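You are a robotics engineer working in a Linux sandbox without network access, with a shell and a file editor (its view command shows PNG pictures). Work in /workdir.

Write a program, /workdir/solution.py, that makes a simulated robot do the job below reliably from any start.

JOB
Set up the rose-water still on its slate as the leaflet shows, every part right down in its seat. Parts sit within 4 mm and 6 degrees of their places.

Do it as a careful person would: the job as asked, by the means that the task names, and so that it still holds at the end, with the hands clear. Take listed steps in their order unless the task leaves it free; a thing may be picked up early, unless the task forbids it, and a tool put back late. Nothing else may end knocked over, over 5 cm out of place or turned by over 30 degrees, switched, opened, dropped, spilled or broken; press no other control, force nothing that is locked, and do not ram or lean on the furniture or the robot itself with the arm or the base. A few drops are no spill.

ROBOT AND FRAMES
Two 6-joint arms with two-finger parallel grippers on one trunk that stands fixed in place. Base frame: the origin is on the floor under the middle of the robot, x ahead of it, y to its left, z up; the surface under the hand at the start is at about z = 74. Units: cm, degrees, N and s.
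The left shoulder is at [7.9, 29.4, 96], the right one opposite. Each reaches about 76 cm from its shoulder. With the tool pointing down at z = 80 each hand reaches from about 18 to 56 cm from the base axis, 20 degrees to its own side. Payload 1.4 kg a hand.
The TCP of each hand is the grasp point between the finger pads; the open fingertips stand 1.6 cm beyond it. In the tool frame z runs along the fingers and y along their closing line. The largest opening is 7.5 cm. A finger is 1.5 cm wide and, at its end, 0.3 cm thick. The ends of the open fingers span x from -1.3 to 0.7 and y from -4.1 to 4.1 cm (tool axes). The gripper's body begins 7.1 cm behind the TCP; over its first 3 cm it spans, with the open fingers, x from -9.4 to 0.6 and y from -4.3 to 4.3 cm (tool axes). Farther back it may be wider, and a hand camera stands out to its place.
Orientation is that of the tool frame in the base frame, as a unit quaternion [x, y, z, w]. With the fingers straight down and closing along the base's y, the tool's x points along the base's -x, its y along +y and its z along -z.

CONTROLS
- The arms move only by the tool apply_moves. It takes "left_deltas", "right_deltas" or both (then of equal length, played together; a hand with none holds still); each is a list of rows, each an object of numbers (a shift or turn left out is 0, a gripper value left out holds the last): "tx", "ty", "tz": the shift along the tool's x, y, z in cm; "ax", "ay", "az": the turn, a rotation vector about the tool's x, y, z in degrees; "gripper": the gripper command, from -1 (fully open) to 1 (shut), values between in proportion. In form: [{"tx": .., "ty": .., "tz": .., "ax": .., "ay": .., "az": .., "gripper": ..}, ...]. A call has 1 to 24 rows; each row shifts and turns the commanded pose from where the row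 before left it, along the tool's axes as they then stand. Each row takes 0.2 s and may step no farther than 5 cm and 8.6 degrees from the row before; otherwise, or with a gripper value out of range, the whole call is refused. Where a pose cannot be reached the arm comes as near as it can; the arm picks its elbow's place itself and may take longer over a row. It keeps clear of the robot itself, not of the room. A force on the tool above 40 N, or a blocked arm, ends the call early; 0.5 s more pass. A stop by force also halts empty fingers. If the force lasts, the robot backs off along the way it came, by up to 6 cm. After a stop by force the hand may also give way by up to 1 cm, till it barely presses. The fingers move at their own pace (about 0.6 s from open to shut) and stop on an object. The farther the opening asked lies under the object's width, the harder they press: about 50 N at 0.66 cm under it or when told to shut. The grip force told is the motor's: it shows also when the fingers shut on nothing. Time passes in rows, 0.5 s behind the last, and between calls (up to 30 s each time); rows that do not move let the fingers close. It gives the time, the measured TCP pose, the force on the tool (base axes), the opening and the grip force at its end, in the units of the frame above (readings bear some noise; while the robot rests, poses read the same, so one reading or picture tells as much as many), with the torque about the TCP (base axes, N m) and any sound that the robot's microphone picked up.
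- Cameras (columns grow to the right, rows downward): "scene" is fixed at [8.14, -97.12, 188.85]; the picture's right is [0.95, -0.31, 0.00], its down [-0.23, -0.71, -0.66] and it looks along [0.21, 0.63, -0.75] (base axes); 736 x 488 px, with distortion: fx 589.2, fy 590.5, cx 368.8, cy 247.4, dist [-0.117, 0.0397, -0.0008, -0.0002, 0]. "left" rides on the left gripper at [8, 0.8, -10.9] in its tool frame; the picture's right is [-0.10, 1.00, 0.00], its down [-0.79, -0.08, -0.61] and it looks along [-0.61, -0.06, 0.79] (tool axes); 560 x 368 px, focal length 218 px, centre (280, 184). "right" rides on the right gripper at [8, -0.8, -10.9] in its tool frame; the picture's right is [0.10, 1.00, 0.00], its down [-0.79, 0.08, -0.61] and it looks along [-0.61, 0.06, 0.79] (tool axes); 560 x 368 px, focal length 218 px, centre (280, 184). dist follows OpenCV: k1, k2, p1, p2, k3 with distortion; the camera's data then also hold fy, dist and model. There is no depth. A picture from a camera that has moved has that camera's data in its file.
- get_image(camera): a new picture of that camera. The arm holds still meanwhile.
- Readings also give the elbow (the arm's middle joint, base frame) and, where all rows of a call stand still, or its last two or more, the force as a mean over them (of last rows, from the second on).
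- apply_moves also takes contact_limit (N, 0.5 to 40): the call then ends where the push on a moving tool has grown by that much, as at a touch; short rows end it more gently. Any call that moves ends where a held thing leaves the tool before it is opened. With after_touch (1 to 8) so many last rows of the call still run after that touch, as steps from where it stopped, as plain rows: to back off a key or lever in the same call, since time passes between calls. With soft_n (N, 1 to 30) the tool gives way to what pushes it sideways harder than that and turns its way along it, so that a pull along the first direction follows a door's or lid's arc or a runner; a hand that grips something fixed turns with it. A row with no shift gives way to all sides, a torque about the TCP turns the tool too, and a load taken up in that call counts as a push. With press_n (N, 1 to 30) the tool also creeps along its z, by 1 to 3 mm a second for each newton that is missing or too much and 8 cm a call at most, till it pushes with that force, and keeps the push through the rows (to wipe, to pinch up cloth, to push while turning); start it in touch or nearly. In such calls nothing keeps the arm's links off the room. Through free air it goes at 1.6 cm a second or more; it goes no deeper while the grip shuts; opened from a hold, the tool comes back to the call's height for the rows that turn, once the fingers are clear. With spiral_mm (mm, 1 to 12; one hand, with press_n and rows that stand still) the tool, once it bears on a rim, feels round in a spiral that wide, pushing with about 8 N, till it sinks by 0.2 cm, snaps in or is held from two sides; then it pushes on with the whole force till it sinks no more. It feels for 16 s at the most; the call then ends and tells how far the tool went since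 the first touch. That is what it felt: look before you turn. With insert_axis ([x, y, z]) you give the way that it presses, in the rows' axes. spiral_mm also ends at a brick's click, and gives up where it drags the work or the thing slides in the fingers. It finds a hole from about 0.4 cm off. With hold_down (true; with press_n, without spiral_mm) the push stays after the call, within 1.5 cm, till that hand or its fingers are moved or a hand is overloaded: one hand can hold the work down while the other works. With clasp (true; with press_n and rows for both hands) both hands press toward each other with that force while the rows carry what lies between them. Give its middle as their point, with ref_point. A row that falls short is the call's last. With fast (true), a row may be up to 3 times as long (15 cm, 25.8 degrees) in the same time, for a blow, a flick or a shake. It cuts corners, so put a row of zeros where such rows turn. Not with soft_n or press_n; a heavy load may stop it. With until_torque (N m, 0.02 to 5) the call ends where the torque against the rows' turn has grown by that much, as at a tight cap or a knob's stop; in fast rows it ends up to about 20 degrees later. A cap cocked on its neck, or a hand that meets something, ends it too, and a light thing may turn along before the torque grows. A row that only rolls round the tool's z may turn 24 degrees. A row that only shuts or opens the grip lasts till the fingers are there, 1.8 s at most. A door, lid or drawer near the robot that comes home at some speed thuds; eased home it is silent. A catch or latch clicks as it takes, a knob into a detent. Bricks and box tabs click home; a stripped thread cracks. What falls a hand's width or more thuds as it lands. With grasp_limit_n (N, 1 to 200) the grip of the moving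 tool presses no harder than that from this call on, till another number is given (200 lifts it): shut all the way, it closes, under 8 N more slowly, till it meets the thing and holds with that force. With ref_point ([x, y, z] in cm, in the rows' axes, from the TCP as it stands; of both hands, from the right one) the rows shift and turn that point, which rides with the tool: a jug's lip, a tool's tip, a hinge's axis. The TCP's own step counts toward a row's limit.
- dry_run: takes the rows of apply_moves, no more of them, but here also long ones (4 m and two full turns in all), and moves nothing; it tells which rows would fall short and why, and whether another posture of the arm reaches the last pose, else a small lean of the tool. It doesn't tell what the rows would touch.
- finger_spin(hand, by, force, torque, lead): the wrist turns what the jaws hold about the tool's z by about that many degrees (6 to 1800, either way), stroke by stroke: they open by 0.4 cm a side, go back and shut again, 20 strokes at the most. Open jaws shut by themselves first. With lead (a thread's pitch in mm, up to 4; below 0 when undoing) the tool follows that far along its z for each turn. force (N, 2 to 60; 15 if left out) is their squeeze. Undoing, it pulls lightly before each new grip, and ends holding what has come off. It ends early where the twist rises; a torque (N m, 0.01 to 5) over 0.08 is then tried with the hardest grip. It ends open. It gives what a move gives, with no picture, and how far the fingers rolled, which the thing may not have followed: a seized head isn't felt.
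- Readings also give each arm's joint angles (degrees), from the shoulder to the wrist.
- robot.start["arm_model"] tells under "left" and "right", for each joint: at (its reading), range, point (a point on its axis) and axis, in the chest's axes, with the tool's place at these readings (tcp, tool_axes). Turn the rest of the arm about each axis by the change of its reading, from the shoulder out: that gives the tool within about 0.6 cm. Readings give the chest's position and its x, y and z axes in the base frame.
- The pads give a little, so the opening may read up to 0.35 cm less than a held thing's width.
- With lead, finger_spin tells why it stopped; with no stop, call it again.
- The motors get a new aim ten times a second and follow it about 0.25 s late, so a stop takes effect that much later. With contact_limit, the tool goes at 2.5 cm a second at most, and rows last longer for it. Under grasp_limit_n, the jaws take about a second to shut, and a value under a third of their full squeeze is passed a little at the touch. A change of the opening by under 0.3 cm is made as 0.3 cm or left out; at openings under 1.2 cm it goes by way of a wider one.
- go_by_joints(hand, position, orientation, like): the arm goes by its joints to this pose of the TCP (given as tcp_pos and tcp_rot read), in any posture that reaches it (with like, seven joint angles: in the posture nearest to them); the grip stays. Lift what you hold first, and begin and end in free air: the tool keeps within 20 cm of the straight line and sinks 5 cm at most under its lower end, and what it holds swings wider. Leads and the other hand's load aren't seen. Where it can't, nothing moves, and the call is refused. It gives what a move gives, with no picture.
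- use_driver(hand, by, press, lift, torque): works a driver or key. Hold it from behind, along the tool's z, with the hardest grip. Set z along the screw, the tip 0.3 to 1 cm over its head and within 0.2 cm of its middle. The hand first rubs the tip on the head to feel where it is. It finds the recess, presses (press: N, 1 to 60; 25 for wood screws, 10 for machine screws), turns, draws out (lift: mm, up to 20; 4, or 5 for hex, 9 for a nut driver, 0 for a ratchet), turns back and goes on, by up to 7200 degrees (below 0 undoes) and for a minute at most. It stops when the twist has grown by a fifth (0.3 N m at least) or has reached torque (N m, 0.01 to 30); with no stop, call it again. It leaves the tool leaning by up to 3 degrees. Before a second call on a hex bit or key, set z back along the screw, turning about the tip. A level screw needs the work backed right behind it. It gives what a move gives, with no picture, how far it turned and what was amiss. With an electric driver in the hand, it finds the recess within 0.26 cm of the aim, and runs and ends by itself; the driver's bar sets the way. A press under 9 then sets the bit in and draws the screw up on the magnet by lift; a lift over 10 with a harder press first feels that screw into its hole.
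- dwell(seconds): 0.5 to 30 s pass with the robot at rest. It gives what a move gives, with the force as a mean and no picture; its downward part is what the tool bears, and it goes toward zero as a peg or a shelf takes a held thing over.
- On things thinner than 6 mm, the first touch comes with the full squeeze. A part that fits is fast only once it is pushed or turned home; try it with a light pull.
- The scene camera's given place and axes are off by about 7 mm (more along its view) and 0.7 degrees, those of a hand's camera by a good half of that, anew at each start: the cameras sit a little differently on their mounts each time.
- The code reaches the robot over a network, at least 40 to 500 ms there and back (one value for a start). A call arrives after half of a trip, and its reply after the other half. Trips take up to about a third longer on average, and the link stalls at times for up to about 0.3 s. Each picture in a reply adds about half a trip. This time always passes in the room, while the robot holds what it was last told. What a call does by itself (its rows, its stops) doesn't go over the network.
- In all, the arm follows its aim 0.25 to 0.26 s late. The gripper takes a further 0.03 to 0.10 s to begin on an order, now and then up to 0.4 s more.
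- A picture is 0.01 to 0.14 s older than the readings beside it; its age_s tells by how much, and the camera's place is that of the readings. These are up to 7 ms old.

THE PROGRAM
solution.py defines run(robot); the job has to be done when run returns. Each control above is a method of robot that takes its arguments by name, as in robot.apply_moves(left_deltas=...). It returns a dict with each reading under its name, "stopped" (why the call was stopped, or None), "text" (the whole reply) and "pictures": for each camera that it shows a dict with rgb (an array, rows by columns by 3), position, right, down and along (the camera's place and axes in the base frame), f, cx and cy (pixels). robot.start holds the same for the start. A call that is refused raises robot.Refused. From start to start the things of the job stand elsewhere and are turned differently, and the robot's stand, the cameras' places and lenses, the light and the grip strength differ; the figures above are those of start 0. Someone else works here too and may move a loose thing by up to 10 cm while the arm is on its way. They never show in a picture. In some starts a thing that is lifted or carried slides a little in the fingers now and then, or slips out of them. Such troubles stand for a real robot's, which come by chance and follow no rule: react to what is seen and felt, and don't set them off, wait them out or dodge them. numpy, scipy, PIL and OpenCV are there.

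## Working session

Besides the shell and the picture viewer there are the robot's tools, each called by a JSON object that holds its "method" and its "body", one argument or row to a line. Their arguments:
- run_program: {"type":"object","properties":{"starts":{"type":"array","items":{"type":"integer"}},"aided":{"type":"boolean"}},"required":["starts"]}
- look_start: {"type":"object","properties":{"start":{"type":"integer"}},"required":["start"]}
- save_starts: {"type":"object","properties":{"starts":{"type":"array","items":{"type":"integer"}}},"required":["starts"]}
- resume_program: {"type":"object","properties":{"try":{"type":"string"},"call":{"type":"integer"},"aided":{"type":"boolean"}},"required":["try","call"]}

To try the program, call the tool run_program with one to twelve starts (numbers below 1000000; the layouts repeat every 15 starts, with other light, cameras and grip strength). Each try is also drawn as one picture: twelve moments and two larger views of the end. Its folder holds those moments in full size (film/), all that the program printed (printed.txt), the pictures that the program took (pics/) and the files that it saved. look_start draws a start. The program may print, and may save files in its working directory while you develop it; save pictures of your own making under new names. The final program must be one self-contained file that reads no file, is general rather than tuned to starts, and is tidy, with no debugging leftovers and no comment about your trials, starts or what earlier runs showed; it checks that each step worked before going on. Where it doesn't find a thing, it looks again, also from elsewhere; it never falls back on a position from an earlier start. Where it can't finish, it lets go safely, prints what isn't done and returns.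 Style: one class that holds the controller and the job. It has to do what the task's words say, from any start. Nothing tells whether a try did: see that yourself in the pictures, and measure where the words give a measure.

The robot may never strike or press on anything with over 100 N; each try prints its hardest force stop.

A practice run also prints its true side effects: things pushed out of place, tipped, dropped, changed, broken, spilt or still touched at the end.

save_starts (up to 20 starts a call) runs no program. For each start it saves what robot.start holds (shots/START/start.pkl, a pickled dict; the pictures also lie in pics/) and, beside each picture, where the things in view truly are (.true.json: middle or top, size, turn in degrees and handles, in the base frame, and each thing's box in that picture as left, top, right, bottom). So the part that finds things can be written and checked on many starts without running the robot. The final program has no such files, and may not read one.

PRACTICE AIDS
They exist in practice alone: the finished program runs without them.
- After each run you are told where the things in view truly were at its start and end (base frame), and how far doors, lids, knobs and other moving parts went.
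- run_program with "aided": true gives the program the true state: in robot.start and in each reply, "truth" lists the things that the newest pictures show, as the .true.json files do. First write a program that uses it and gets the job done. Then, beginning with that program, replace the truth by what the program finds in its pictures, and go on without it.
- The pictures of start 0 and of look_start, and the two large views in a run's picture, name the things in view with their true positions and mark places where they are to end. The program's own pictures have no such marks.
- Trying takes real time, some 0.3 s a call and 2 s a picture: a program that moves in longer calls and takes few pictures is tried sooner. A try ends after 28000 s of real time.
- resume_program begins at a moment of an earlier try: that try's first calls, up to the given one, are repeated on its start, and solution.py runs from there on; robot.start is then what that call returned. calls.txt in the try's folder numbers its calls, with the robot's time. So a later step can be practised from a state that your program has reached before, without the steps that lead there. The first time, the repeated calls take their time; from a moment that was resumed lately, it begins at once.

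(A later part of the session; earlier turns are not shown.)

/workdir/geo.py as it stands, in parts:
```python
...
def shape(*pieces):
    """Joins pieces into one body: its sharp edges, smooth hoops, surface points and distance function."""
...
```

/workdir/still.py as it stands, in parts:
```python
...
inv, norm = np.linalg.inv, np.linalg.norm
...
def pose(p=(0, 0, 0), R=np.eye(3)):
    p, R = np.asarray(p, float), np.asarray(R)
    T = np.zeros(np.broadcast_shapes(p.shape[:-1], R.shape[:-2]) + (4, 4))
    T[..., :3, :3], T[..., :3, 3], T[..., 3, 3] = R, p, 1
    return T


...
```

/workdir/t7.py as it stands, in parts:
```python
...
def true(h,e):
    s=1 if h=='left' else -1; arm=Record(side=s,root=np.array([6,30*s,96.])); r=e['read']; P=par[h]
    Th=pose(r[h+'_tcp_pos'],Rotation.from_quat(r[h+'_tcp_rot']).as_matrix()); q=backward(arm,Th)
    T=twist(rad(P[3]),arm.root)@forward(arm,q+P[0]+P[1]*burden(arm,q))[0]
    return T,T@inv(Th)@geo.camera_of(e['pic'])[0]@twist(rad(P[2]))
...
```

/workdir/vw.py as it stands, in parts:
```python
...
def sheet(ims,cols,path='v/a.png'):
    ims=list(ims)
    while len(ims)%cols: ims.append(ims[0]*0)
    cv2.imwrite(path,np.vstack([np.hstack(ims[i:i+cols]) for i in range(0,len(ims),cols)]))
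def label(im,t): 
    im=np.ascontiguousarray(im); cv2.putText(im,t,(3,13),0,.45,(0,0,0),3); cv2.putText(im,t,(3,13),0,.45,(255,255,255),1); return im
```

```bash
cd /workdir && cat exlib.py vw.py t6.py t7.py | head -260; cat shots/0/pics/000_scene.true.json | head -c 2500
```

```text
from kin import *
import pickle
np.set_printoptions(precision=2,suppress=True,linewidth=200)
class X:
    def __init__(s,robot): s.r=robot; s.log=[]; s.last=robot.start
    def go(s,h,p,R,quiet=False):
        p=np.array(p,float)
        if not ok(h,p,R): print('no ik',h,p); return None
        try: r=s.r.go_by_joints(hand=h,position=[float(x) for x in p],orientation=[float(x) for x in Rot.from_matrix(R).as_quat()])
        except s.r.Refused as e: print('refused',h,p,e); return None
        Rm=Rot.from_quat(r[h+'_tcp_rot']).as_matrix(); s.last=r
        if not quiet or r['stopped']: print(h,p,'t',r['time_s'],'err',np.array(r[h+'_tcp_pos'])-p,np.degrees(Rot.from_matrix(Rm@R.T).as_rotvec()),r[h+'_ft_force'],r['stopped'])
        return r
    def snap(s,cam,tag=''):
        r=s.r.get_image(camera=cam); p=dict(r['pictures'][cam])
        s.log.append(dict(cam=cam,tag=tag,pic=p,read={k:v for k,v in s.last.items() if k not in('pictures','text')},rep={k:v for k,v in r.items() if k not in('pictures',)}))
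        return r
    def save(s): pickle.dump(s.log,open('log.pkl','wb'))
def viewpose(h,target,dist,yaw,pitch,roll=0,off=20):
    "camera at dist from target, target seen off degrees above the picture's middle"
    R=tool_rot(yaw,pitch,roll); a=np.radians(37.6-off)
    d=R@np.array([-np.sin(a),0,np.cos(a)])
    return np.array(target)-dist*d-R@CAM[h],R
def hand_balls(h):
    s=1 if h=='left' else -1
    B=[]
    for y in (-4,4): B+=[(-.3,y,.8,1.1),(-.8,y,-1.5,1.6),(-1.8,y,-4,2.6)]
    for y in (-2.5,2.5):
        for x in (-1.5,-4.4,-7.4): B.append((x,y,-8.5,2.8))
    B+=[(-4.4,0,-13,3.6),(-4.4,0,-17,4.5),(-8,0,-17,4),(-4.4,0,-22,4.5),(2,.4*s,-12.5,1.3),(5,.6*s,-12,1.3),(8.7,.8*s,-11.8,2.2)]
    return np.array(B)
def clearance(h,p,R,things):
    B=hand_balls(h); P=p+B[:,:3]@R.T; c=(P[:,2]-74-B[:,3])[P[:,0]>22].min(initial=99)
    for o in things:
        L=(P-o['centre'])@rot([0,0,1],o['yaw']); sx,sy,sz=np.array(o['size'])/2
        if abs(sx-sy)<.01: d=np.hypot(np.maximum(np.hypot(L[:,0],L[:,1])-sx,0),np.maximum(abs(L[:,2])-sz,0))
        else: d=np.linalg.norm(np.maximum(abs(L)-[sx,sy,sz],0),axis=1)
        c=min(c,(d-B[:,3]).min())
    return c
def pose(r,h): return np.array(r[h+'_tcp_pos']),Rot.from_quat(r[h+'_tcp_rot']).as_matrix()
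def rows(p0,R0,p1,R1,step=3.,turn=6.):
    rv=Rot.from_matrix(R0.T@R1).as_rotvec(); n=max(1,int(np.ceil(max(np.linalg.norm(p1-p0)/step,np.degrees(np.linalg.norm(rv))/turn))))
    out=[];R=R0
    for i in range(n):
        t=R.T@(p1-p0)/n; a=np.degrees(rv)/n
        out.append(dict(zip(('tx','ty','tz','ax','ay','az'),map(float,np.r_[t,a])))); R=R@Rot.from_rotvec(rv/n).as_matrix()
    return out
from kin import *
import pickle
def virt(c,target,span,n=360,interp=cv2.INTER_CUBIC):
    "upright virtual view centred on target; span in cm at the target's distance"
    p=np.array(c['position']); a=np.array(target)-p; D=np.linalg.norm(a); a/=D
    r=unit(np.cross(a,[0,0,1])); d=np.cross(a,r)
    u,v=np.meshgrid(*[(np.arange(n)-n/2+.5)*span/n]*2)
    m=proj(c,p+D*a+u[...,None]*r+v[...,None]*d).reshape(n,n,2).astype(np.float32)
    im=cv2.remap(np.ascontiguousarray(c['rgb'][...,::-1]),m[...,0],m[...,1],interp)
    return im,dict(position=p,right=r,down=d,along=a,f=D*n/span,cx=n/2-.5,cy=n/2-.5)
def sheet(ims,cols,path='v/a.png'):
    ims=list(ims)
    while len(ims)%cols: ims.append(ims[0]*0)
    cv2.imwrite(path,np.vstack([np.hstack(ims[i:i+cols]) for i in range(0,len(ims),cols)]))
def label(im,t): 
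    im=np.ascontiguousarray(im); cv2.putText(im,t,(3,13),0,.45,(0,0,0),3); cv2.putText(im,t,(3,13),0,.45,(255,255,255),1); return im
exec(open('t5.py').read().split("for h in ('left','right'):")[0])
G={'off':[3]*6,'comp':[1]*6,'mount':[.3]*3+[.3]*3,'base':[1]*3+[1]*3,'gain':[3]*6,'quad':[2]*6,'play':[.5]*6,'link':[.4]*6,'tilt':[1]*6}
for h in ('left','right'):
    D=[]
    for e in L:
        if e['cam']!=h or e['tag'] not in cams: continue
        Tr,_=camera_of(e['pic']); Th=pose(e['read'][h+'_tcp_pos'],Rotation.from_quat(e['read'][h+'_tcp_rot']).as_matrix())
        q=kin.ik(h,Th[:3,3],Th[:3,:3]); qp=kin.ik(h,Th[:3,3]+[-.3,0,1],Th[:3,:3])
        pts,ax,p,R=joints(h,q)
        D.append((e['tag'],q,np.tanh((q-qp)/.1),torque(h,q),inv(Th)@Tr,cams[e['tag']],pts,ax,p))
    q0=np.mean([d[1] for d in D],0)
    def run(use,show=False):
        sd=np.concatenate([G[u] for u in use])
        def res(x):
            v={k:np.zeros(6) for k in G}; v.update(zip(use,x.reshape(-1,6))); out=[]
            for tag,q,dr,tq,Mt,Tc,pts,ax,p0 in D:
                a=np.radians(q-q0)
                p,R,_=kin.fk(h,q+v['off']+v['comp']*tq+v['gain']*np.sin(a)+v['quad']*(1-np.cos(a))+v['play']*dr)
                p=p+v['link'][0]*unit(pts[2]-pts[1])+v['link'][1]*unit(pts[3]-pts[2])+v['link'][2]*unit(pts[4]-pts[3])+v['link'][3]*ax[1]
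                T=pose(p,R)
                for j,(c,axx) in enumerate([(pts[1],Z),(pts[1],np.cross(ax[1],Z)),(pts[2],unit(pts[2]-pts[1])),(pts[2],np.cross(ax[1],unit(pts[2]-pts[1]))),(pts[3],unit(pts[3]-pts[2])),(pts[3],np.cross(ax[1],unit(pts[3]-pts[2])))]):
                    if v['tilt'][j]: T=pose(c)@pose(R=turn(axx,v['tilt'][j]))@pose(-c)@T
                B=pose(pts[0])@twist(np.r_[v['base'][:3],np.radians(v['base'][3:])])@pose(-pts[0])
                d=untwist(inv(B@T@Mt@twist(np.r_[v['mount'][:3],np.radians(v['mount'][3:])]))@Tc)
                out.append(np.r_[d[:3]/.1,np.degrees(d[3:])/.3])
            return np.r_[np.ravel(out),x/sd]
        r=least_squares(res,np.zeros(len(sd)),loss='soft_l1',max_nfev=25); R=r.fun[:-len(sd)].reshape(-1,6)*np.r_[[.1]*3,[.3]*3]
        print(h,use,'cost %.0f'%r.cost,np.median(abs(R),0).round(2))
        if show: print(r.x.reshape(-1,6).round(2))
    b=['off','comp','mount']
    for u in ('base','gain','play','link','tilt'): run(b+[u],u in('base','gain'))
    run(b+['gain','quad'],True); run(b+['base','gain'],True); run(b+['base','gain','quad','play'],True)
import time; t=time.time()
from still import *
import kin,pickle,calib,vw,geo
B=make_bodies(); print(time.time()-t,{n:(len(b.creases),len(b.hoops),len(b.skin)) for n,b in B.items()})
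for h,s in (('left',1),('right',-1)):
    arm=Record(side=s,root=np.array([6,30*s,96.])); q=np.array([10,20,90,30,60,40.]); T,_,_=forward(arm,q); p,R,_=kin.fk(h,q)
    print(abs(T-pose(p,R)).max(),backward(arm,T),burden(arm,q))
objs,TT=calib.world(0,{n:(lambda b=b:b) for n,b in B.items()})
L=pickle.load(open('runs/007_start0/log.pkl','rb'))
par={'left':np.array([[0.27,0.28,0.46,-3.8,0.83,1.54],[0,0.04,-0.02,0.4,0.6,0],[-0.22,0.33,0,0.14,-0.12,-0.05],[-1.56,0.01,0.28,0.07,-0.9,-0.03]]),
'right':np.array([[-1.07,0.76,0.2,-2.78,-4.94,1.88],[0,0.06,-0.02,0.3,0.96,0],[-0.26,-0.15,-0.21,-0.31,-0.31,-0.09],[-1.12,-0.63,-0.1,-0.84,-1.7,-0.12]])}
rad=lambda v:np.r_[v[:3],np.radians(v[3:])]
def true(h,e):
    s=1 if h=='left' else -1; arm=Record(side=s,root=np.array([6,30*s,96.])); r=e['read']; P=par[h]
    Th=pose(r[h+'_tcp_pos'],Rotation.from_quat(r[h+'_tcp_rot']).as_matrix()); q=backward(arm,Th)
    T=twist(rad(P[3]),arm.root)@forward(arm,q+P[0]+P[1]*burden(arm,q))[0]
    return T,T@inv(Th)@geo.camera_of(e['pic'])[0]@twist(rad(P[2]))
ims=[]
for e in L:
    if e['cam']=='left' or e['tag'] in ('own-1','own1'):
        Th=true('right',e)[0]; Tc=true(e['cam'],e)[1]; w=e['read']['right_grip_width']
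        O={s:(make_finger(s),Th@pose([0,s*w/2,0])) for s in (1,-1)}
        O['cam']=(solid(box('black',(-1,1),(-1,1),(-2,0))),true('right',[x for x in L if x['cam']=='right' and x['tag']==e['tag']][0])[1])
        O['body']=(solid(box('black',(-9.4,.6),(-4.3,4.3),(-10.1,-7.1))),Th)
        if e['cam']=='right': del O['cam']
        pic=dict(e['pic']); pic['rgb']=((pic['rgb']/255.)**.6*255).astype(np.uint8)
        ims.append(calib.overlay(pic,Tc,O,carry(Th,[[0,0,-5 if e['cam']=='left' else -3]])[0],24 if e['cam']=='left' else 15,520))
vw.sheet(ims,3)
{"time_s": 0.0, "things": [{"name": "spirit burner", "centre": [34.0, 17.0, 75.6], "size": [5.4, 5.4, 3.2], "yaw": -85.0, "tilt": 0, "foot_top_z": [74.0, 77.2], "box": [317, 195, 334, 211]}, {"name": "wick holder", "centre": [66.5, -20.5, 77.9], "size": [2.2, 2.2, 2.9], "yaw": -90.0, "tilt": 0, "foot_top_z": [76.4, 79.3], "box": [491, 264, 501, 273]}, {"name": "black stove ring", "centre": [60.6, 25.6, 78.0], "size": [11.0, 11.0, 8.0], "yaw": 0.0, "tilt": 0, "foot_top_z": [74.0, 82.0], "box": [387, 135, 426, 181]}, {"name": "copper boiler", "centre": [46.6, 43.3, 78.4], "size": [16.6, 12.1, 8.8], "yaw": -141.0, "tilt": 0, "foot_top_z": [74.0, 82.8], "box": [325, 113, 363, 152]}, {"name": "petal sieve", "centre": [46.0, 23.6, 75.4], "size": [5.2, 5.2, 2.8], "yaw": 92.0, "tilt": 0, "foot_top_z": [74.0, 76.8], "box": [351, 174, 370, 189]}, {"name": "petal column", "centre": [63.4, 49.8, 76.9], "size": [6.1, 6.1, 5.8], "yaw": 87.0, "tilt": 0, "foot_top_z": [74.0, 79.8], "box": [377, 100, 396, 125]}, {"name": "copper helmet", "centre": [35.5, 27.7, 77.4], "size": [7.2, 7.2, 6.8], "yaw": -86.0, "tilt": 0, "foot_top_z": [74.0, 80.8], "box": [309, 162, 334, 188]}, {"name": "receiving bottle", "centre": [37.2, -37.7, 77.3], "size":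 [3.8, 3.8, 6.6], "yaw": 175.0, "tilt": 0, "foot_top_z": [74.0, 80.6], "box": [401, 356, 419, 378]}, {"name": "steel drip cone", "centre": [44.2, -33.0, 75.9], "size": [4.0, 4.0, 3.8], "yaw": 127.0, "tilt": 0, "foot_top_z": [74.0, 77.8], "box": [422, 329, 441, 339]}, {"name": "black tripod", "centre": [42.7, -49.6, 79.9], "size": [10.4, 10.4, 11.8], "yaw": -137.0, "tilt": 0, "foot_top_z": [74.0, 85.8], "box": [432, 361, 486, 422]}, {"name": "cooler pot", "centre": [33.3, -14.9, 77.8], "size": [8.4, 8.4, 7.6], "yaw": -178.0, "tilt": 0, "foot_top_z": [74.0, 81.6], "box": [341, 266, 377, 311]}, {"name": "cooling coil", "centre": [51.9, -24.0, 79.9], "size": [7.4, 7.4, 11.8], "yaw": -92.0, "tilt": 0, "foot_top_z": [74.0, 85.8], "box": [459, 281, 464, 305]}, {"name": "vapour pipe", "centre": [38.3, 2.2, 79.7], "size": [17.9, 1.9, 10.1], "yaw": -65.0, "tilt": 0, "foot_top_z": [74.6, 84.8], "box": [333, 195, 361, 222]}, {"name": "dial thermometer", "centre": [65.9, -4.0, 75.5], "size": [3.5, 3.5, 3.1], "yaw": -69.0, "tilt": 0, "foot_top_z": [74.0, 77.1], "box": [458, 221, 472, 234]}, {"name": "stepped rest", "centre": [38.3, 2.2, 77.4], "size": [20.4, 4.8, 6.8], "yaw": -65.0, "tilt": 0, "foot_top_z": [74.0, 80.8], "box": [325, 200, 350, 220]}, {
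```

View /workdir/start0/pics/000_scene.png

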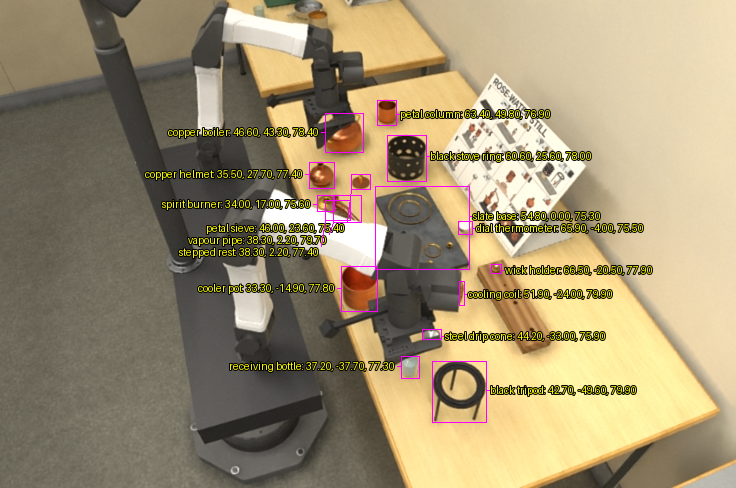

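View /workdir/start0/pics/000_right.png

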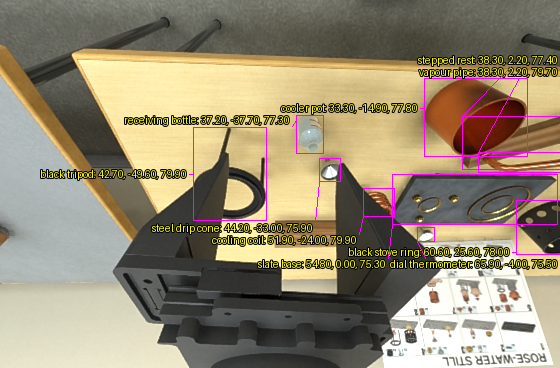

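```bash
cd /workdir
python3 - <<'E'
import pickle,json,numpy as np
L=pickle.load(open('runs/005_start0/log.pkl','rb'))
e=L[3]; print({k:v for k,v in e['read'].items()}); print({k:v for k,v in e['pic'].items() if k!='rgb'}); print({k:v for k,v in e['rep'].items()})
names=None
for s in range(15):
    T={}
    for c in ('scene','left','right'):
        for o in json.load(open(f'shots/{s}/pics/000_{c}.true.json'))['things']: T[o['name']]=o
    print(s,len(T),' '.join('%s(%.0f,%.0f)'%(n.split()[-1][:4] if 'rest' not in n else n[:4],*o['centre'][:2]) for n,o in sorted(T.items())), T['spirit burner']['foot_top_z'][0] if 'spirit burner' in T else '')
E
```

```text
{'stopped': None, 'time_s': 21.7, 'left_tcp_pos': [29.85, 32.58, 80.49], 'left_tcp_rot': [0.33, 0.8, -0.185, 0.466], 'left_ft_force': [-0.9, 1.3, 2.1], 'left_mean force': [-0.76, 1.78, 1.56], 'left_wrist_torque': [-0.01, 0.02, -0.02], 'left_grip_width': 7.5, 'left_gripper_force': 0.2, 'left_joint angles': [-36.4, 7.0, 0.0, 160.0, -3.0, 31.1, -72.1], 'left_elbow': [10.2, 33.1, 122.18], 'right_tcp_pos': [28.66, -42.87, 96.76], 'right_tcp_rot': [0.003, 1.0, -0.006, 0.0], 'right_ft_force': [0.8, 0.5, 0.1], 'right_mean force': [-0.04, -0.25, -0.05], 'right_wrist_torque': [0.01, -0.04, 0.01], 'right_grip_width': 7.5, 'right_gripper_force': 0.1, 'right_joint angles': [-25.1, 5.8, 0.0, 101.3, 72.6, 90.7, -24.8], 'right_elbow': [10.21, -32.01, 122.31], "left joints allow a turn about the tool's z of": [40.0, -10.0], 'chest position': [0.01, -0.0, 95.99], 'chest axes': [[1.0, 0.0, 0.0], [0.0, 1.0, 0.0], [0.0, 0.0, 1.0]], 'truth': [{'name': 'spirit burner', 'centre': [34.0, 17.0, 75.6], 'size': [5.4, 5.4, 3.2], 'yaw': -85.0, 'tilt': 0, 'foot_top_z': [74.0, 77.2]}, {'name': 'wick holder', 'centre': [66.5, -20.5, 77.9], 'size': [2.2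, 2.2, 2.9], 'yaw': -90.0, 'tilt': 0, 'foot_top_z': [76.4, 79.3]}, {'name': 'black stove ring', 'centre': [60.6, 25.6, 78.0], 'size': [11.0, 11.0, 8.0], 'yaw': 0.0, 'tilt': 0, 'foot_top_z': [74.0, 82.0]}, {'name': 'copper boiler', 'centre': [46.6, 43.3, 78.4], 'size': [16.6, 12.1, 8.8], 'yaw': -141.0, 'tilt': 0, 'foot_top_z': [74.0, 82.8]}, {'name': 'petal sieve', 'centre': [46.0, 23.6, 75.4], 'size': [5.2, 5.2, 2.8], 'yaw': 92.0, 'tilt': 0, 'foot_top_z': [74.0, 76.8]}, {'name': 'petal column', 'centre': [63.4, 49.8, 76.9], 'size': [6.1, 6.1, 5.8], 'yaw': 87.0, 'tilt': 0, 'foot_top_z': [74.0, 79.8]}, {'name': 'copper helmet', 'centre': [35.5, 27.7, 77.4], 'size': [7.2, 7.2, 6.8], 'yaw': -86.0, 'tilt': 0, 'foot_top_z': [74.0, 80.8]}, {'name': 'receiving bottle', 'centre': [37.2, -37.7, 77.3], 'size': [3.8, 3.8, 6.6], 'yaw': 175.0, 'tilt': 0, 'foot_top_z': [74.0, 80.6]}, {'name': 'steel drip cone', 'centre': [44.2, -33.0, 75.9], 'size': [4.0, 4.0, 3.8], 'yaw': 127.0, 'tilt': 0, 'foot_top_z': [74.0, 77.8]}, {'name': 'black tripod', 'centre': [42.7, -49.6, 79.9], 'size': [10.4, 10.4, 11.8], 'yaw': -137.0, 'tilt': 0, 'foot_top_z': [74.0, 85.8]}, {'name': 'cooler pot', 'centre': [33.3, -14.9, 77.8], 'size': [8.4, 8.4, 7.6], 'yaw': -178.0, 'tilt': 0, 'foot_top_z': [74.0, 81.6]}, {'name': 'cooling coil', 'centre': [51.9, -24.0, 79.9], 'size': [7.4, 7.4, 11.8], 'yaw': -92.0, 'tilt': 0, 'foot_top_z': [74.0, 85.8]}, {'name': 'vapour pipe', 'centre': [38.3, 2.2, 79.7], 'size': [17.9, 1.9, 10.1], 'yaw': -65.0, 'tilt': 0, 'foot_top_z': [74.6, 84.8]}, {'name': 'dial thermometer', 'centre': [65.9, -4.0, 75.5], 'size': [3.5, 3.5, 3.1], 'yaw': -69.0, 'tilt': 0, 'foot_top_z': [74.0, 77.1]}, {'name': 'stepped rest', 'centre': [38.3, 2.2, 77.4], 'size': [20.4, 4.8, 6.8], 'yaw': -65.0, 'tilt':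 0, 'foot_top_z': [74.0, 80.8]}, {'name': 'slate base', 'centre': [54.8, 0.0, 75.3], 'size': [30.0, 15.0, 2.6], 'yaw': -90.0, 'tilt': 0, 'foot_top_z': [74.0, 76.6]}]}
{'position': array([20.9 , 42.68, 78.94]), 'right': array([0.7308, 0.6761, 0.0941]), 'down': array([-0.1607,  0.0364,  0.9864]), 'along': array([ 0.6635, -0.7359,  0.1352]), 'f': 217.8, 'cx': 280.0, 'cy': 184.0, 'age_s': 0.126}
{'stopped': None, 'text': 'taken', 'taken': '', 'truth': [{'name': 'spirit burner', 'centre': [34.0, 17.0, 75.6], 'size': [5.4, 5.4, 3.2], 'yaw': -85.0, 'tilt': 0, 'foot_top_z': [74.0, 77.2]}, {'name': 'wick holder', 'centre': [66.5, -20.5, 77.9], 'size': [2.2, 2.2, 2.9], 'yaw': -90.0, 'tilt': 0, 'foot_top_z': [76.4, 79.3]}, {'name': 'black stove ring', 'centre': [60.6, 25.6, 78.0], 'size': [11.0, 11.0, 8.0], 'yaw': 0.0, 'tilt': 0, 'foot_top_z': [74.0, 82.0]}, {'name': 'copper boiler', 'centre': [46.6, 43.3, 78.4], 'size': [16.6, 12.1, 8.8], 'yaw': -141.0, 'tilt': 0, 'foot_top_z': [74.0, 82.8]}, {'name': 'petal sieve', 'centre': [46.0, 23.6, 75.4], 'size': [5.2, 5.2, 2.8], 'yaw': 92.0, 'tilt': 0, 'foot_top_z': [74.0, 76.8]}, {'name': 'petal column', 'centre': [63.4, 49.8, 76.9], 'size': [6.1, 6.1, 5.8], 'yaw': 87.0, 'tilt': 0, 'foot_top_z': [74.0, 79.8]}, {'name': 'copper helmet', 'centre': [35.5, 27.7, 77.4], 'size': [7.2, 7.2, 6.8], 'yaw': -86.0, 'tilt': 0, 'foot_top_z': [74.0, 80.8]}, {'name': 'receiving bottle', 'centre': [37.2, -37.7, 77.3], 'size': [3.8, 3.8, 6.6], 'yaw': 175.0, 'tilt': 0, 'foot_top_z': [74.0, 80.6]}, {'name': 'steel drip cone', 'centre': [44.2, -33.0, 75.9], 'size': [4.0, 4.0, 3.8], 'yaw': 127.0, 'tilt': 0, 'foot_top_z': [74.0, 77.8]}, {'name': 'black tripod', 'centre': [42.7, -49.6, 79.9], 'size': [10.4, 10.4, 11.8], 'yaw': -137.0, 'tilt': 0, 'foot_top_z': [74.0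, 85.8]}, {'name': 'cooler pot', 'centre': [33.3, -14.9, 77.8], 'size': [8.4, 8.4, 7.6], 'yaw': -178.0, 'tilt': 0, 'foot_top_z': [74.0, 81.6]}, {'name': 'cooling coil', 'centre': [51.9, -24.0, 79.9], 'size': [7.4, 7.4, 11.8], 'yaw': -92.0, 'tilt': 0, 'foot_top_z': [74.0, 85.8]}, {'name': 'vapour pipe', 'centre': [38.3, 2.2, 79.7], 'size': [17.9, 1.9, 10.1], 'yaw': -65.0, 'tilt': 0, 'foot_top_z': [74.6, 84.8]}, {'name': 'dial thermometer', 'centre': [65.9, -4.0, 75.5], 'size': [3.5, 3.5, 3.1], 'yaw': -69.0, 'tilt': 0, 'foot_top_z': [74.0, 77.1]}, {'name': 'stepped rest', 'centre': [38.3, 2.2, 77.4], 'size': [20.4, 4.8, 6.8], 'yaw': -65.0, 'tilt': 0, 'foot_top_z': [74.0, 80.8]}, {'name': 'slate base', 'centre': [54.8, 0.0, 75.3], 'size': [30.0, 15.0, 2.6], 'yaw': -90.0, 'tilt': 0, 'foot_top_z': [74.0, 76.6]}]}
0 16 ring(61,26) trip(43,-50) pot(33,-15) coil(52,-24) boil(47,43) helm(36,28) ther(66,-4) colu(63,50) siev(46,24) bott(37,-38) base(55,0) burn(34,17) cone(44,-33) step(38,2) pipe(38,2) hold(66,-20) 74.0
1 16 ring(59,29) trip(40,-39) pot(36,-25) coil(68,-36) boil(49,52) helm(35,29) ther(68,-17) colu(64,41) siev(48,36) bott(52,-36) base(55,5) burn(36,48) cone(69,-25) step(38,7) pipe(38,7) hold(62,-17) 74.0
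2 14 ring(67,14) trip(46,-49) pot(50,-34) coil(59,-61) boil(41,34) helm(39,16) ther(62,-49) colu(59,30) siev(51,14) bott(39,-31) burn(38,6) cone(73,-25) pipe(40,-10) hold(67,-32) 74.0
3 16 ring(65,35) trip(51,-36) pot(49,-13) coil(67,-47) boil(48,62) helm(34,40) ther(37,-19) colu(60,48) siev(45,40) bott(37,-9) base(55,10) burn(38,31) cone(71,-22) step(37,13) pipe(37,13) hold(63,-13) 74.0
4 16 ring(67,19) trip(48,-52) pot(54,-35) coil(39,-39) boil(55,40) helm(42,18) ther(74,-52) dril(64,-45) colu(56,14) siev(53,22) bott(48,-22) burn(38,3) cone(74,-15) step(39,-18) pipe(39,-18) hold(65,-36) 74.0
5 16 ring(60,14) trip(49,-45) pot(34,-32) coil(72,-42) boil(55,41) helm(43,24) ther(70,-32) dril(62,-42) colu(69,-6) siev(33,7) bott(36,-48) burn(33,28) cone(54,-30) step(37,-15) pipe(37,-15) hold(62,-32) 74.0
6 16 ring(59,24) trip(46,-54) pot(33,-30) coil(73,-42) boil(40,34) helm(44,20) ther(55,-37) colu(69,5) siev(61,43) bott(49,-26) base(55,-5) burn(42,11) cone(70,-12) step(35,-8) pipe(35,-8) hold(62,-27) 74.0
7 16 ring(63,23) trip(49,-46) pot(47,-32) coil(72,-51) boil(48,47) helm(38,31) ther(33,-34) dril(62,-37) colu(67,42) siev(48,22) bott(41,-20) burn(36,18) cone(71,-25) step(36,-4) pipe(36,-4) hold(62,-27) 74.0
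8 16 ring(69,26) trip(46,-45) pot(44,-30) coil(59,-48) boil(52,43) helm(40,27) ther(48,-10) colu(40,42) siev(54,22) bott(39,-19) base(60,0) burn(40,18) cone(76,-40) step(40,0) pipe(40,0) hold(74,-23) 74.0
9 16 ring(67,22) trip(53,-46) pot(38,-37) coil(72,-56) boil(49,39) helm(44,24) ther(51,-24) colu(74,36) siev(56,16) bott(44,-19) base(60,-5) burn(46,15) cone(52,-31) step(44,-1) pipe(44,-1) hold(68,-25) 74.0
10 16 ring(59,21) trip(40,-46) pot(47,-28) coil(70,-49) boil(42,35) helm(35,22) ther(69,-6) colu(72,30) siev(69,7) bott(32,-31) base(55,-5) burn(47,19) cone(54,-46) step(35,-8) pipe(35,-8) hold(66,-25) 74.0
11 15 ring(62,38) trip(38,-32) pot(49,-15) coil(70,-10) boil(47,42) helm(33,40) ther(69,-23) dril(62,-22) colu(79,40) siev(48,58) bott(39,-17) burn(42,22) cone(62,-40) pipe(35,5) hold(62,-12) 74.0
12 16 ring(57,31) trip(46,-33) pot(45,-16) coil(78,-25) boil(41,56) helm(33,24) ther(30,-22) colu(78,42) siev(62,52) bott(42,5) base(55,5) burn(42,21) cone(56,-21) step(35,2) pipe(35,2) hold(62,-15) 74.0
13 16 ring(60,31) trip(49,-36) pot(51,-22) coil(78,-27) boil(48,52) helm(37,33) ther(38,-33) colu(80,33) siev(48,29) bott(41,-23) base(55,5) burn(36,22) cone(37,-17) step(36,3) pipe(36,3) hold(61,-17) 74.0
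14 16 ring(66,29) trip(38,-35) pot(51,-36) coil(72,-42) boil(39,46) helm(38,28) ther(54,-24) colu(76,43) siev(57,51) bott(33,-19) base(55,5) burn(49,32) cone(48,-24) step(40,-4) pipe(40,-4) hold(62,-17) 74.0
```

```bash
cd /workdir && python3 - <<'E'
import cv2,vw,numpy as np
ims=[vw.label(cv2.resize(cv2.imread(f'shots/{s}/pics/000_right.png'),(392,258),interpolation=cv2.INTER_AREA),str(s)) for s in range(15)]
vw.sheet(ims,4)
E
```

```text
(no output)
```

View /workdir/v/a.png

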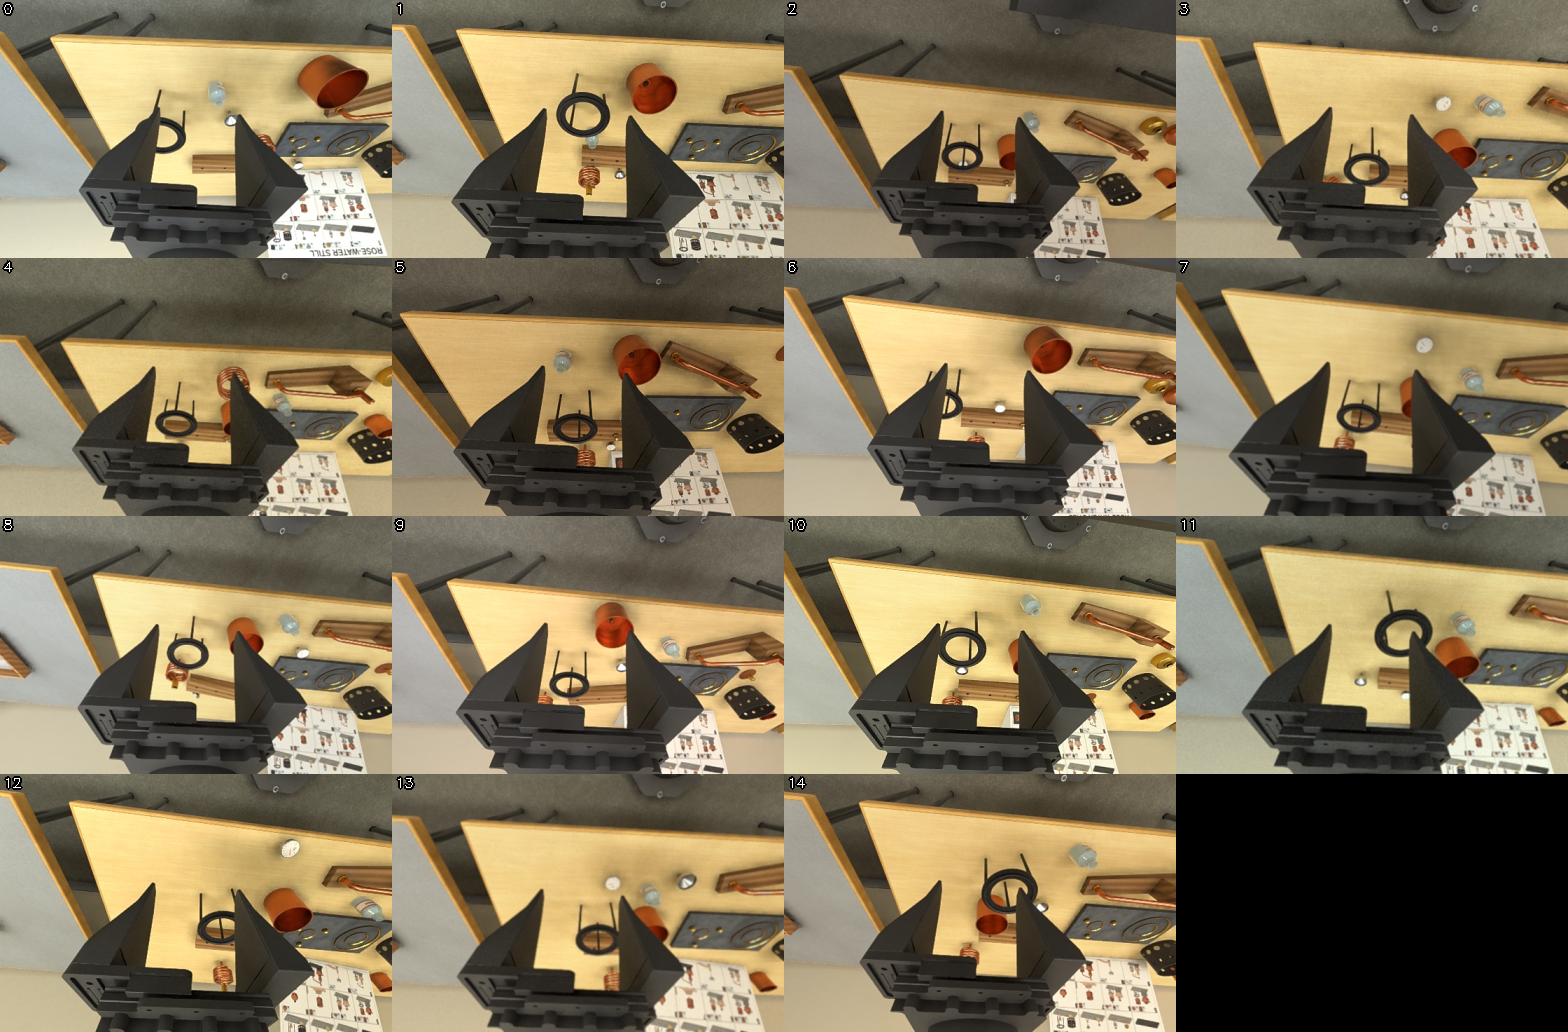

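```bash
cd /workdir && python3 - <<'E'
import pickle,numpy as np
from still import *
for s in range(15):
    r=pickle.load(open(f'shots/{s}/start.pkl','rb'))
    out=[]
    for h in ('left','right'):
        p=r['pictures'][h]; H=pose(r[h+'_tcp_pos'],Rotation.from_quat(r[h+'_tcp_rot']).as_matrix())
        C=pose(p['position'],np.array([p['right'],p['down'],p['along']]).T); M=inv(H)@C
        out+=[p['f'],p['rgb'].shape[:2],M[:3,3].round(2),M[:3,2].round(3),np.array(r[h+'_tcp_pos']).round(0)]
    print(s,*out,r['chest position'],np.round(r['arm_model']['left']['joints'][0]['point'],2) if 'joints' in r['arm_model']['left'] else '')
print(r['arm_model']['left'])
E
cat runs/006_start0/printed.txt | head -70
```

```text
0 217.8 (368, 560) [  7.93   0.9  -10.88] [-0.61  -0.059  0.79 ] [33. 21. 97.] 217.8 (368, 560) [  8.07  -0.76 -11.04] [-0.609  0.059  0.791] [ 29. -43.  97.] [0.01, -0.0, 95.99] 
1 217.8 (368, 560) [  8.13   0.74 -10.88] [-0.609 -0.058  0.791] [30. 25. 97.] 217.8 (368, 560) [  7.97  -0.81 -11.02] [-0.608  0.062  0.791] [ 31. -38.  99.] [-0.01, 0.01, 95.99] 
2 217.8 (368, 560) [  8.09   0.59 -10.85] [-0.607 -0.058  0.792] [ 27.  45. 100.] 217.8 (368, 560) [  7.95  -0.76 -11.03] [-0.608  0.061  0.791] [ 25. -47.  99.] [0.0, -0.01, 96.01] 
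3 217.8 (368, 560) [  8.07   0.93 -10.89] [-0.609 -0.058  0.791] [ 28.  28. 100.] 217.8 (368, 560) [  8.03  -0.84 -11.04] [-0.608  0.062  0.792] [ 31. -36.  97.] [0.01, 0.0, 95.99] 
4 217.8 (368, 560) [  8.19   0.74 -10.87] [-0.611 -0.06   0.789] [27. 45. 97.] 217.8 (368, 560) [  7.97  -0.86 -11.01] [-0.61  0.06  0.79] [ 25. -48.  97.] [-0.01, -0.0, 95.97] 
5 217.8 (368, 560) [  7.93   0.62 -10.88] [-0.609 -0.06   0.791] [30. 14. 97.] 217.8 (368, 560) [  7.97  -0.75 -11.06] [-0.611  0.059  0.79 ] [ 28. -44.  97.] [-0.01, 0.01, 95.99] 
6 217.8 (368, 560) [  8.     0.99 -10.85] [-0.608 -0.062  0.792] [30. 16. 97.] 217.8 (368, 560) [  8.07  -0.82 -11.04] [-0.608  0.059  0.792] [ 26. -47. 100.] [-0.01, -0.01, 95.98] 
7 217.8 (368, 560) [  8.1    0.62 -10.84] [-0.61  -0.059  0.79 ] [ 32.  23. 102.] 217.8 (368, 560) [  7.97  -0.73 -11.04] [-0.611  0.059  0.79 ] [ 29. -43.  97.] [0.0, -0.01, 96.02] 
8 217.8 (368, 560) [  8.02   0.56 -10.86] [-0.609 -0.06   0.791] [34. 20. 97.] 217.8 (368, 560) [  7.95  -0.74 -11.05] [-0.61   0.059  0.79 ] [ 29. -43. 101.] [0.0, 0.02, 96.0] 
9 217.8 (368, 560) [  8.01   0.9  -10.87] [-0.61  -0.059  0.79 ] [33. 22. 97.] 217.8 (368, 560) [  8.06  -0.81 -11.02] [-0.61  0.06  0.79] [ 28. -44.  99.] [-0.01, -0.02, 96.0] 
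10 217.8 (368, 560) [  7.83   0.82 -10.82] [-0.609 -0.062  0.791] [35. 22. 97.] 217.8 (368, 560) [  8.08  -0.75 -11.04] [-0.608  0.06   0.792] [ 27. -45. 100.] [-0.0, 0.01, 96.0] 
11 217.8 (368, 560) [  8.04   0.58 -10.86] [-0.608 -0.058  0.792] [20. 52. 97.] 217.8 (368, 560) [  7.94  -0.73 -11.06] [-0.609  0.061  0.791] [ 30. -39.  97.] [0.01, -0.01, 95.99] 
12 217.8 (368, 560) [  8.18   0.73 -10.86] [-0.609 -0.062  0.791] [29. 27. 97.] 217.8 (368, 560) [  7.99  -0.84 -11.05] [-0.611  0.057  0.79 ] [ 30. -40.  97.] [0.02, 0.01, 95.98] 
13 217.8 (368, 560) [  8.14   0.88 -10.84] [-0.61  -0.061  0.79 ] [30. 26. 97.] 217.8 (368, 560) [  8.04  -0.84 -11.05] [-0.611  0.059  0.79 ] [ 30. -40.  97.] [-0.01, -0.0, 95.99] 
14 217.8 (368, 560) [  7.84   0.95 -10.84] [-0.608 -0.059  0.792] [ 31.  25. 100.] 217.8 (368, 560) [  8.1   -0.75 -11.03] [-0.609  0.062  0.791] [ 30. -40.  97.] [0.02, -0.01, 95.99] 
{'at': [9.89, 4.74, 0.0, 95.15, 79.89, 90.35, 9.82], 'range': [[-148.0, 173.0], [-88.0, 118.0], [0.0, 0.0], [2.0, 175.0], [-88.0, 88.0], [2.0, 178.0], [-118.0, 118.0]], 'point': [[6.0, 30.0, -4.09], [7.97, 29.65, 0.0], [7.97, 29.65, 0.0], [10.12, 29.28, 26.31], [34.91, 24.96, 28.01], [38.83, 24.28, 20.63], [34.96, 24.97, 17.08]], 'axis': [[0.0, 0.0, -1.0], [0.1718, 0.9851, 0.0], [0.0, 0.0, 0.0], [0.1718, 0.9851, 0.0], [0.1718, 0.9851, 0.0], [0.9851, -0.1718, 0.004], [-0.005, -0.0054, 1.0]], 'slides': [False, False, False, False, False, False, False], 'tcp': [30.62, 25.05, 3.96], 'tool_axes': [[-1.0, 0.0012, -0.005], [0.0012, 1.0, 0.0054], [0.005, 0.0054, -1.0]]}
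left [55.  8. 95.] t 1.2 err [-0.42  0.38  0.11] [-0.19  0.43  0.44] [-6.0, 2.0, -1.8] None
rest     t2.3 cmd [55.  8. 95.] meas [54.63  8.26 95.26] err [-0.37  0.26  0.26] dq [-0.17 -1.2   1.32 -0.19 -0.14  0.42] F [-4.5, 3.0, -0.8] 
rest     t3.4 cmd [55.  8. 95.] meas [54.64  8.26 95.26] err [-0.36  0.26  0.26] dq [-0.18 -1.18  1.28 -0.18 -0.15  0.41] F [-4.9, 2.3, -1.4] 
rest     t4.4 cmd [55.  8. 95.] meas [54.64  8.25 95.27] err [-0.36  0.25  0.27] dq [-0.17 -1.16  1.23 -0.13 -0.18  0.31] F [-4.0, 2.6, -1.4] 
[54.66  8.23 95.28]
z-.1     t9.3 cmd [55.   8.  94.9] meas [54.69  8.19 95.06] err [-0.31  0.19  0.16] dq [-0.14 -0.75  0.73  0.21 -0.2   0.37] F [-3.4, 1.5, -1.2] 
z-.1     t10.3 cmd [55.   8.  94.8] meas [54.7   8.18 95.06] err [-0.3   0.18  0.26] dq [-0.14 -0.74  0.48  0.45 -0.2   0.38] F [-2.8, 2.3, -0.4] 
z-.1     t11.4 cmd [55.   8.  94.7] meas [54.73  8.19 95.09] err [-0.27  0.19  0.39] dq [-0.15 -0.92  0.59  0.27 -0.17  0.33] F [-2.6, 1.1, 0.1] 
z-.1     t12.4 cmd [55.   8.  94.6] meas [54.84  8.11 95.11] err [-0.16  0.11  0.51] dq [-0.1  -0.71  0.04  0.51 -0.12  0.36] F [-1.4, 0.8, 0.5] 
z-.1     t13.5 cmd [55.   8.  94.5] meas [54.89  8.08 95.13] err [-0.11  0.08  0.63] dq [-0.12 -0.83  0.08  0.31 -0.2   0.35] F [-0.6, 1.0, 1.2] 
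z-.1     t14.5 cmd [55.   8.  94.4] meas [54.95  8.11 94.98] err [-0.05  0.11  0.58] dq [-0.15 -0.61 -0.21  0.51 -0.13  0.29] F [-1.3, 0.8, 1.3] 
z-.1     t15.6 cmd [55.   8.  94.3] meas [54.99  8.04 95.05] err [-0.01  0.04  0.75] dq [-0.12 -0.72 -0.29  0.43 -0.18  0.32] F [-0.5, 0.8, 2.4] 
z-.1     t16.6 cmd [55.   8.  94.2] meas [55.01  8.03 94.94] err [0.01 0.03 0.74] dq [-0.12 -0.67 -0.35  0.44 -0.18  0.32] F [-0.5, 0.8, 1.7] 
z+.1     t17.7 cmd [55.   8.  94.3] meas [55.01  8.05 94.95] err [0.01 0.05 0.65] dq [-0.14 -0.67 -0.15  0.24 -0.2   0.3 ] F [0.7, 0.4, 0.8] 
z+.1     t18.7 cmd [55.   8.  94.4] meas [55.01  8.05 94.93] err [0.01 0.05 0.53] dq [-0.15 -0.52 -0.18  0.26 -0.21  0.33] F [0.2, -0.3, 2.3] 
z+.1     t19.8 cmd [55.   8.  94.5] meas [55.02  8.08 94.95] err [0.02 0.08 0.45] dq [-0.16 -0.73  0.46 -0.42 -0.15  0.38] F [-2.3, -0.1, 0.1] 
z+.1     t20.8 cmd [55.   8.  94.6] meas [55.01  8.05 94.93] err [0.01 0.05 0.33] dq [-0.15 -0.47  0.2  -0.17 -0.21  0.33] F [-1.1, 0.5, 0.1] 
z+.1     t21.8 cmd [55.   8.  94.7] meas [55.    8.01 94.93] err [0.   0.01 0.23] dq [-0.1  -0.43  0.37 -0.37 -0.18  0.37] F [-2.5, 1.1, 0.0] 
z+.1     t23.1 cmd [55.   8.  94.8] meas [54.98  8.04 94.93] err [-0.02  0.04  0.13] dq [-0.12 -0.49  0.68 -0.63 -0.2   0.35] F [-3.6, 0.8, -1.2] 
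z+.1     t24.2 cmd [55.   8.  94.9] meas [54.95  8.07 94.9 ] err [-0.05  0.07  0.  ] dq [-0.1  -0.54  1.05 -0.92 -0.08  0.33] F [-3.1, 0.9, -1.6] 
z+.1     t25.3 cmd [55.  8. 95.] meas [54.96  8.07 94.9 ] err [-0.04  0.07 -0.1 ] dq [-0.1  -0.5   1.22 -1.13 -0.08  0.32] F [-3.6, 2.3, -0.5] 
x+.1     t26.3 cmd [55.1  8.  95. ] meas [54.96  8.08 95.03] err [-0.14  0.08  0.03] dq [-0.06 -0.76  1.33 -0.98 -0.05  0.35] F [-4.3, 1.8, -1.0] 
x+.1     t27.4 cmd [55.2  8.  95. ] meas [55.13  8.07 95.28] err [-0.07  0.07  0.28] dq [-0.12 -0.8   0.9  -0.7  -0.14  0.43] F [-4.5, 2.5, -0.8] 
x+.1     t28.5 cmd [55.3  8.  95. ] meas [55.25  8.   95.32] err [-0.05  0.    0.32] dq [-0.04 -0.77  0.83 -0.74 -0.11  0.37] F [-4.7, 2.3, -0.8] 
x+.1     t29.6 cmd [55.4  8.  95. ] meas [55.32  8.01 95.28] err [-0.08  0.01  0.28] dq [-0.04 -0.85  1.04 -0.88 -0.11  0.37] F [-3.9, 2.8, -0.8] 
x+.1     t30.6 cmd [55.5  8.  95. ] meas [55.46  8.   95.33] err [-0.04  0.    0.33] dq [-0.01 -0.74  0.74 -0.67  0.02  0.36] F [-3.7, 0.7, -0.8] 
x+.1     t31.7 cmd [55.6  8.  95. ] meas [55.54  7.93 95.34] err [-0.06 -0.07  0.34] dq [ 0.08 -0.72  0.69 -0.64  0.07  0.43] F [-6.5, 2.5, -1.2] 
y+.1     t32.7 cmd [55.6  8.1 95. ] meas [55.57  8.05 95.35] err [-0.03 -0.05  0.35] dq [ 0.05 -0.76  0.79 -0.8   0.07  0.4 ] F [-4.7, 1.7, -2.5] 
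y+.1     t33.8 cmd [55.6  8.2 95. ] meas [55.56  8.01 95.34] err [-0.04 -0.19  0.34] dq [ 0.21 -0.64  0.62 -0.75  0.18  0.52] F [-2.7, 0.4, -1.0] 
y+.1     t34.8 cmd [55.6  8.3 95. ] meas [55.58  8.05 95.34] err [-0.02 -0.25  0.34] dq [ 0.27 -0.54  0.45 -0.69  0.21  0.57] F [-3.1, 0.4, -0.5] 
y+.1     t35.9 cmd [55.6  8.4 95. ] meas [55.59  8.12 95.36] err [-0.01 -0.28  0.36] dq [ 0.34 -0.46  0.27 -0.55  0.32  0.47] F [-0.4, -1.2, 0.1] 
y+.1     t37.0 cmd [55.6  8.5 95. ] meas [55.63  8.2  95.35] err [ 0.03 -0.3   0.35] dq [ 0.34 -0.35  0.11 -0.51  0.32  0.48] F [-0.7, 0.1, -0.2] 
y+.1     t38.0 cmd [55.6  8.6 95. ] meas [55.67  8.31 95.33] err [ 0.07 -0.29  0.33] dq [ 0.31 -0.26  0.03 -0.51  0.3   0.45] F [-0.9, 0.4, 0.1] 
y-.2     t39.0 cmd [55.6  8.4 95. ] meas [55.66  8.27 95.33] err [ 0.06 -0.13  0.33] dq [ 0.13 -0.45  0.31 -0.61  0.19  0.32] F [-2.8, 0.7, 0.3] 
y-.2     t40.1 cmd [55.6  8.2 95. ] meas [55.62  8.11 95.32] err [ 0.02 -0.09  0.32] dq [ 0.1  -0.57  0.53 -0.69  0.14  0.19] F [-6.5, 3.6, -2.6] 
y-.2     t41.2 cmd [55.6  8.  95. ] meas [55.61  8.07 95.35] err [0.01 0.07 0.35] dq [-0.07 -0.76  0.76 -0.73  0.02  0.06] F [-3.9, 1.9, -0.8] 
y-.2     t42.2 cmd [55.6  7.8 95. ] meas [55.58  8.05 95.35] err [-0.02  0.25  0.35] dq [-0.25 -1.01  1.17 -0.88 -0.1  -0.09] F [-4.0, 1.4, -0.8] 
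z-1      t43.3 cmd [55.6  7.8 94. ] meas [55.68  7.99 95.01] err [0.08 0.19 1.01] dq [-0.27 -0.99 -0.29  0.4  -0.24 -0.2 ] F [0.2, 0.2, 1.7] 
z-1      t44.4 cmd [55.6  7.8 93. ] meas [55.58  8.03 93.93] err [-0.02  0.23  0.93] dq [-0.24 -1.18  0.13  0.29 -0.13 -0.2 ] F [-0.4, 0.3, 2.3] 
z-1      t45.4 cmd [55.6  7.8 92. ] meas [55.61  7.98 92.86] err [0.01 0.18 0.86] dq [-0.2  -0.97 -0.11  0.47 -0.12 -0.15] F [0.5, 0.8, 2.1] 
rest     t47.3 cmd [55.6  7.8 92. ] meas [55.59  7.98 92.84] err [-0.01  0.18  0.84] dq [-0.2  -0.92 -0.2   0.61 -0.14 -0.14] F [1.2, 0.8, 1.9] 
z+1      t48.5 cmd [55.6  7.8 93. ] meas [55.47  8.04 92.87] err [-0.13  0.24 -0.13] dq [-0.2  -0.5   1.12 -0.64 -0.11 -0.12] F [-4.7, 2.2, -1.7] 
z+1      t49.5 cmd [55.6  7.8 94. ] meas [55.55  7.91 93.69] err [-0.05  0.11 -0.31] dq [-0.1  -0.17  0.99 -0.85 -0.05 -0.04] F [-2.3, 1.9, -2.1] 
z+1      t50.6 cmd [55.6  7.8 95. ] meas [55.59  7.9  94.54] err [-0.01  0.1  -0.46] dq [-0.1  -0.07  1.18 -1.13 -0.05 -0.05] F [-2.1, 1.9, -1.7] 
rest     t52.4 cmd [55.6  7.8 95. ] meas [55.6   7.89 94.55] err [-0.    0.09 -0.45] dq [-0.1  -0.04  1.11 -1.09 -0.05 -0.05] F [-0.4, 0.8, -2.0] 
z-3 slow t56.4 cmd [55.6  7.8 92. ] meas [55.62  7.86 92.79] err [0.02 0.06 0.79] dq [-0.07 -0.81 -0.21  0.41 -0.04 -0.05] F [1.3, -0.4, 1.1] 
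z+3 lim  t58.4 cmd [55.6  7.8 95. ] meas [55.57  7.89 94.54] err [-0.03  0.09 -0.46] dq [-0.09  0.02  0.96 -0.86 -0.05 -0.01] F [-2.5, 1.5, -2.1] 
z-3 lim  t60.5 cmd [55.6  7.8 92. ] meas [55.58  7.85 92.78] err [-0.02  0.05  0.78] dq [-0.04 -0.88 -0.07  0.34 -0.02 -0.02] F [1.7, -0.4, 2.2] 
x-5      t62.4 cmd [50.6  7.8 92. ] meas [50.64  7.83 91.52] err [ 0.04  0.03 -0.48] dq [-0.13  0.79 -0.38  0.28 -0.28 -0.17] F [6.2, -2.4, 0.7] 
x+5      t64.2 cmd [55.6  7.8 92. ] meas [55.32  7.7  92.31] err [-0.28 -0.1   0.31] dq [ 0.35 -1.18  1.53 -1.04  0.55  0.4 ] F [-5.3, 2.5, -1.5] 
rest     t66.1 cmd [55.6  7.8 92. ] meas [55.34  7.71 92.34] err [-0.26 -0.09  0.34] dq [ 0.33 -1.16  1.43 -0.96  0.54  0.39] F [-5.6, 2.0, -1.3] 
time_s: 66.1
left_tcp_pos: [55.34, 7.71, 92.34]
left_tcp_rot: [0.201, 0.916, -0.073, 0.34]
left_ft_force: [-5.6, 2.0, -1.3]
left_mean force: [-4.69, 1.68, -0.72]
left_wrist_torque: [0.03, -0.05, 0.07]
left_grip_width: 7.5
left_gripper_force: 0.2
left_joint angles: [24.3, 34.5, 0.0, 79.2, 25.6, 89.8, -0.4]
left_elbow: [21.42, 23.0, 117.8]
right_tcp_pos: [28.66, -42.87, 96.76]
right_tcp_rot: [0.003, 1.0, -0.006, 0.0]
right_ft_force: [0.3, -0.6, 0.4]
right_mean force: [-0.14, 0.06, 0.25]
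right_wrist_torque: [0.0, 0.02, -0.02]
right_grip_width: 7.5
right_gripper_force: 0.2
right_joint angles: [-25.1, 5.8, 0.0, 101.3, 72.6, 90.7, -24.8]
right_elbow: [10.21, -32.01, 122.31]
```

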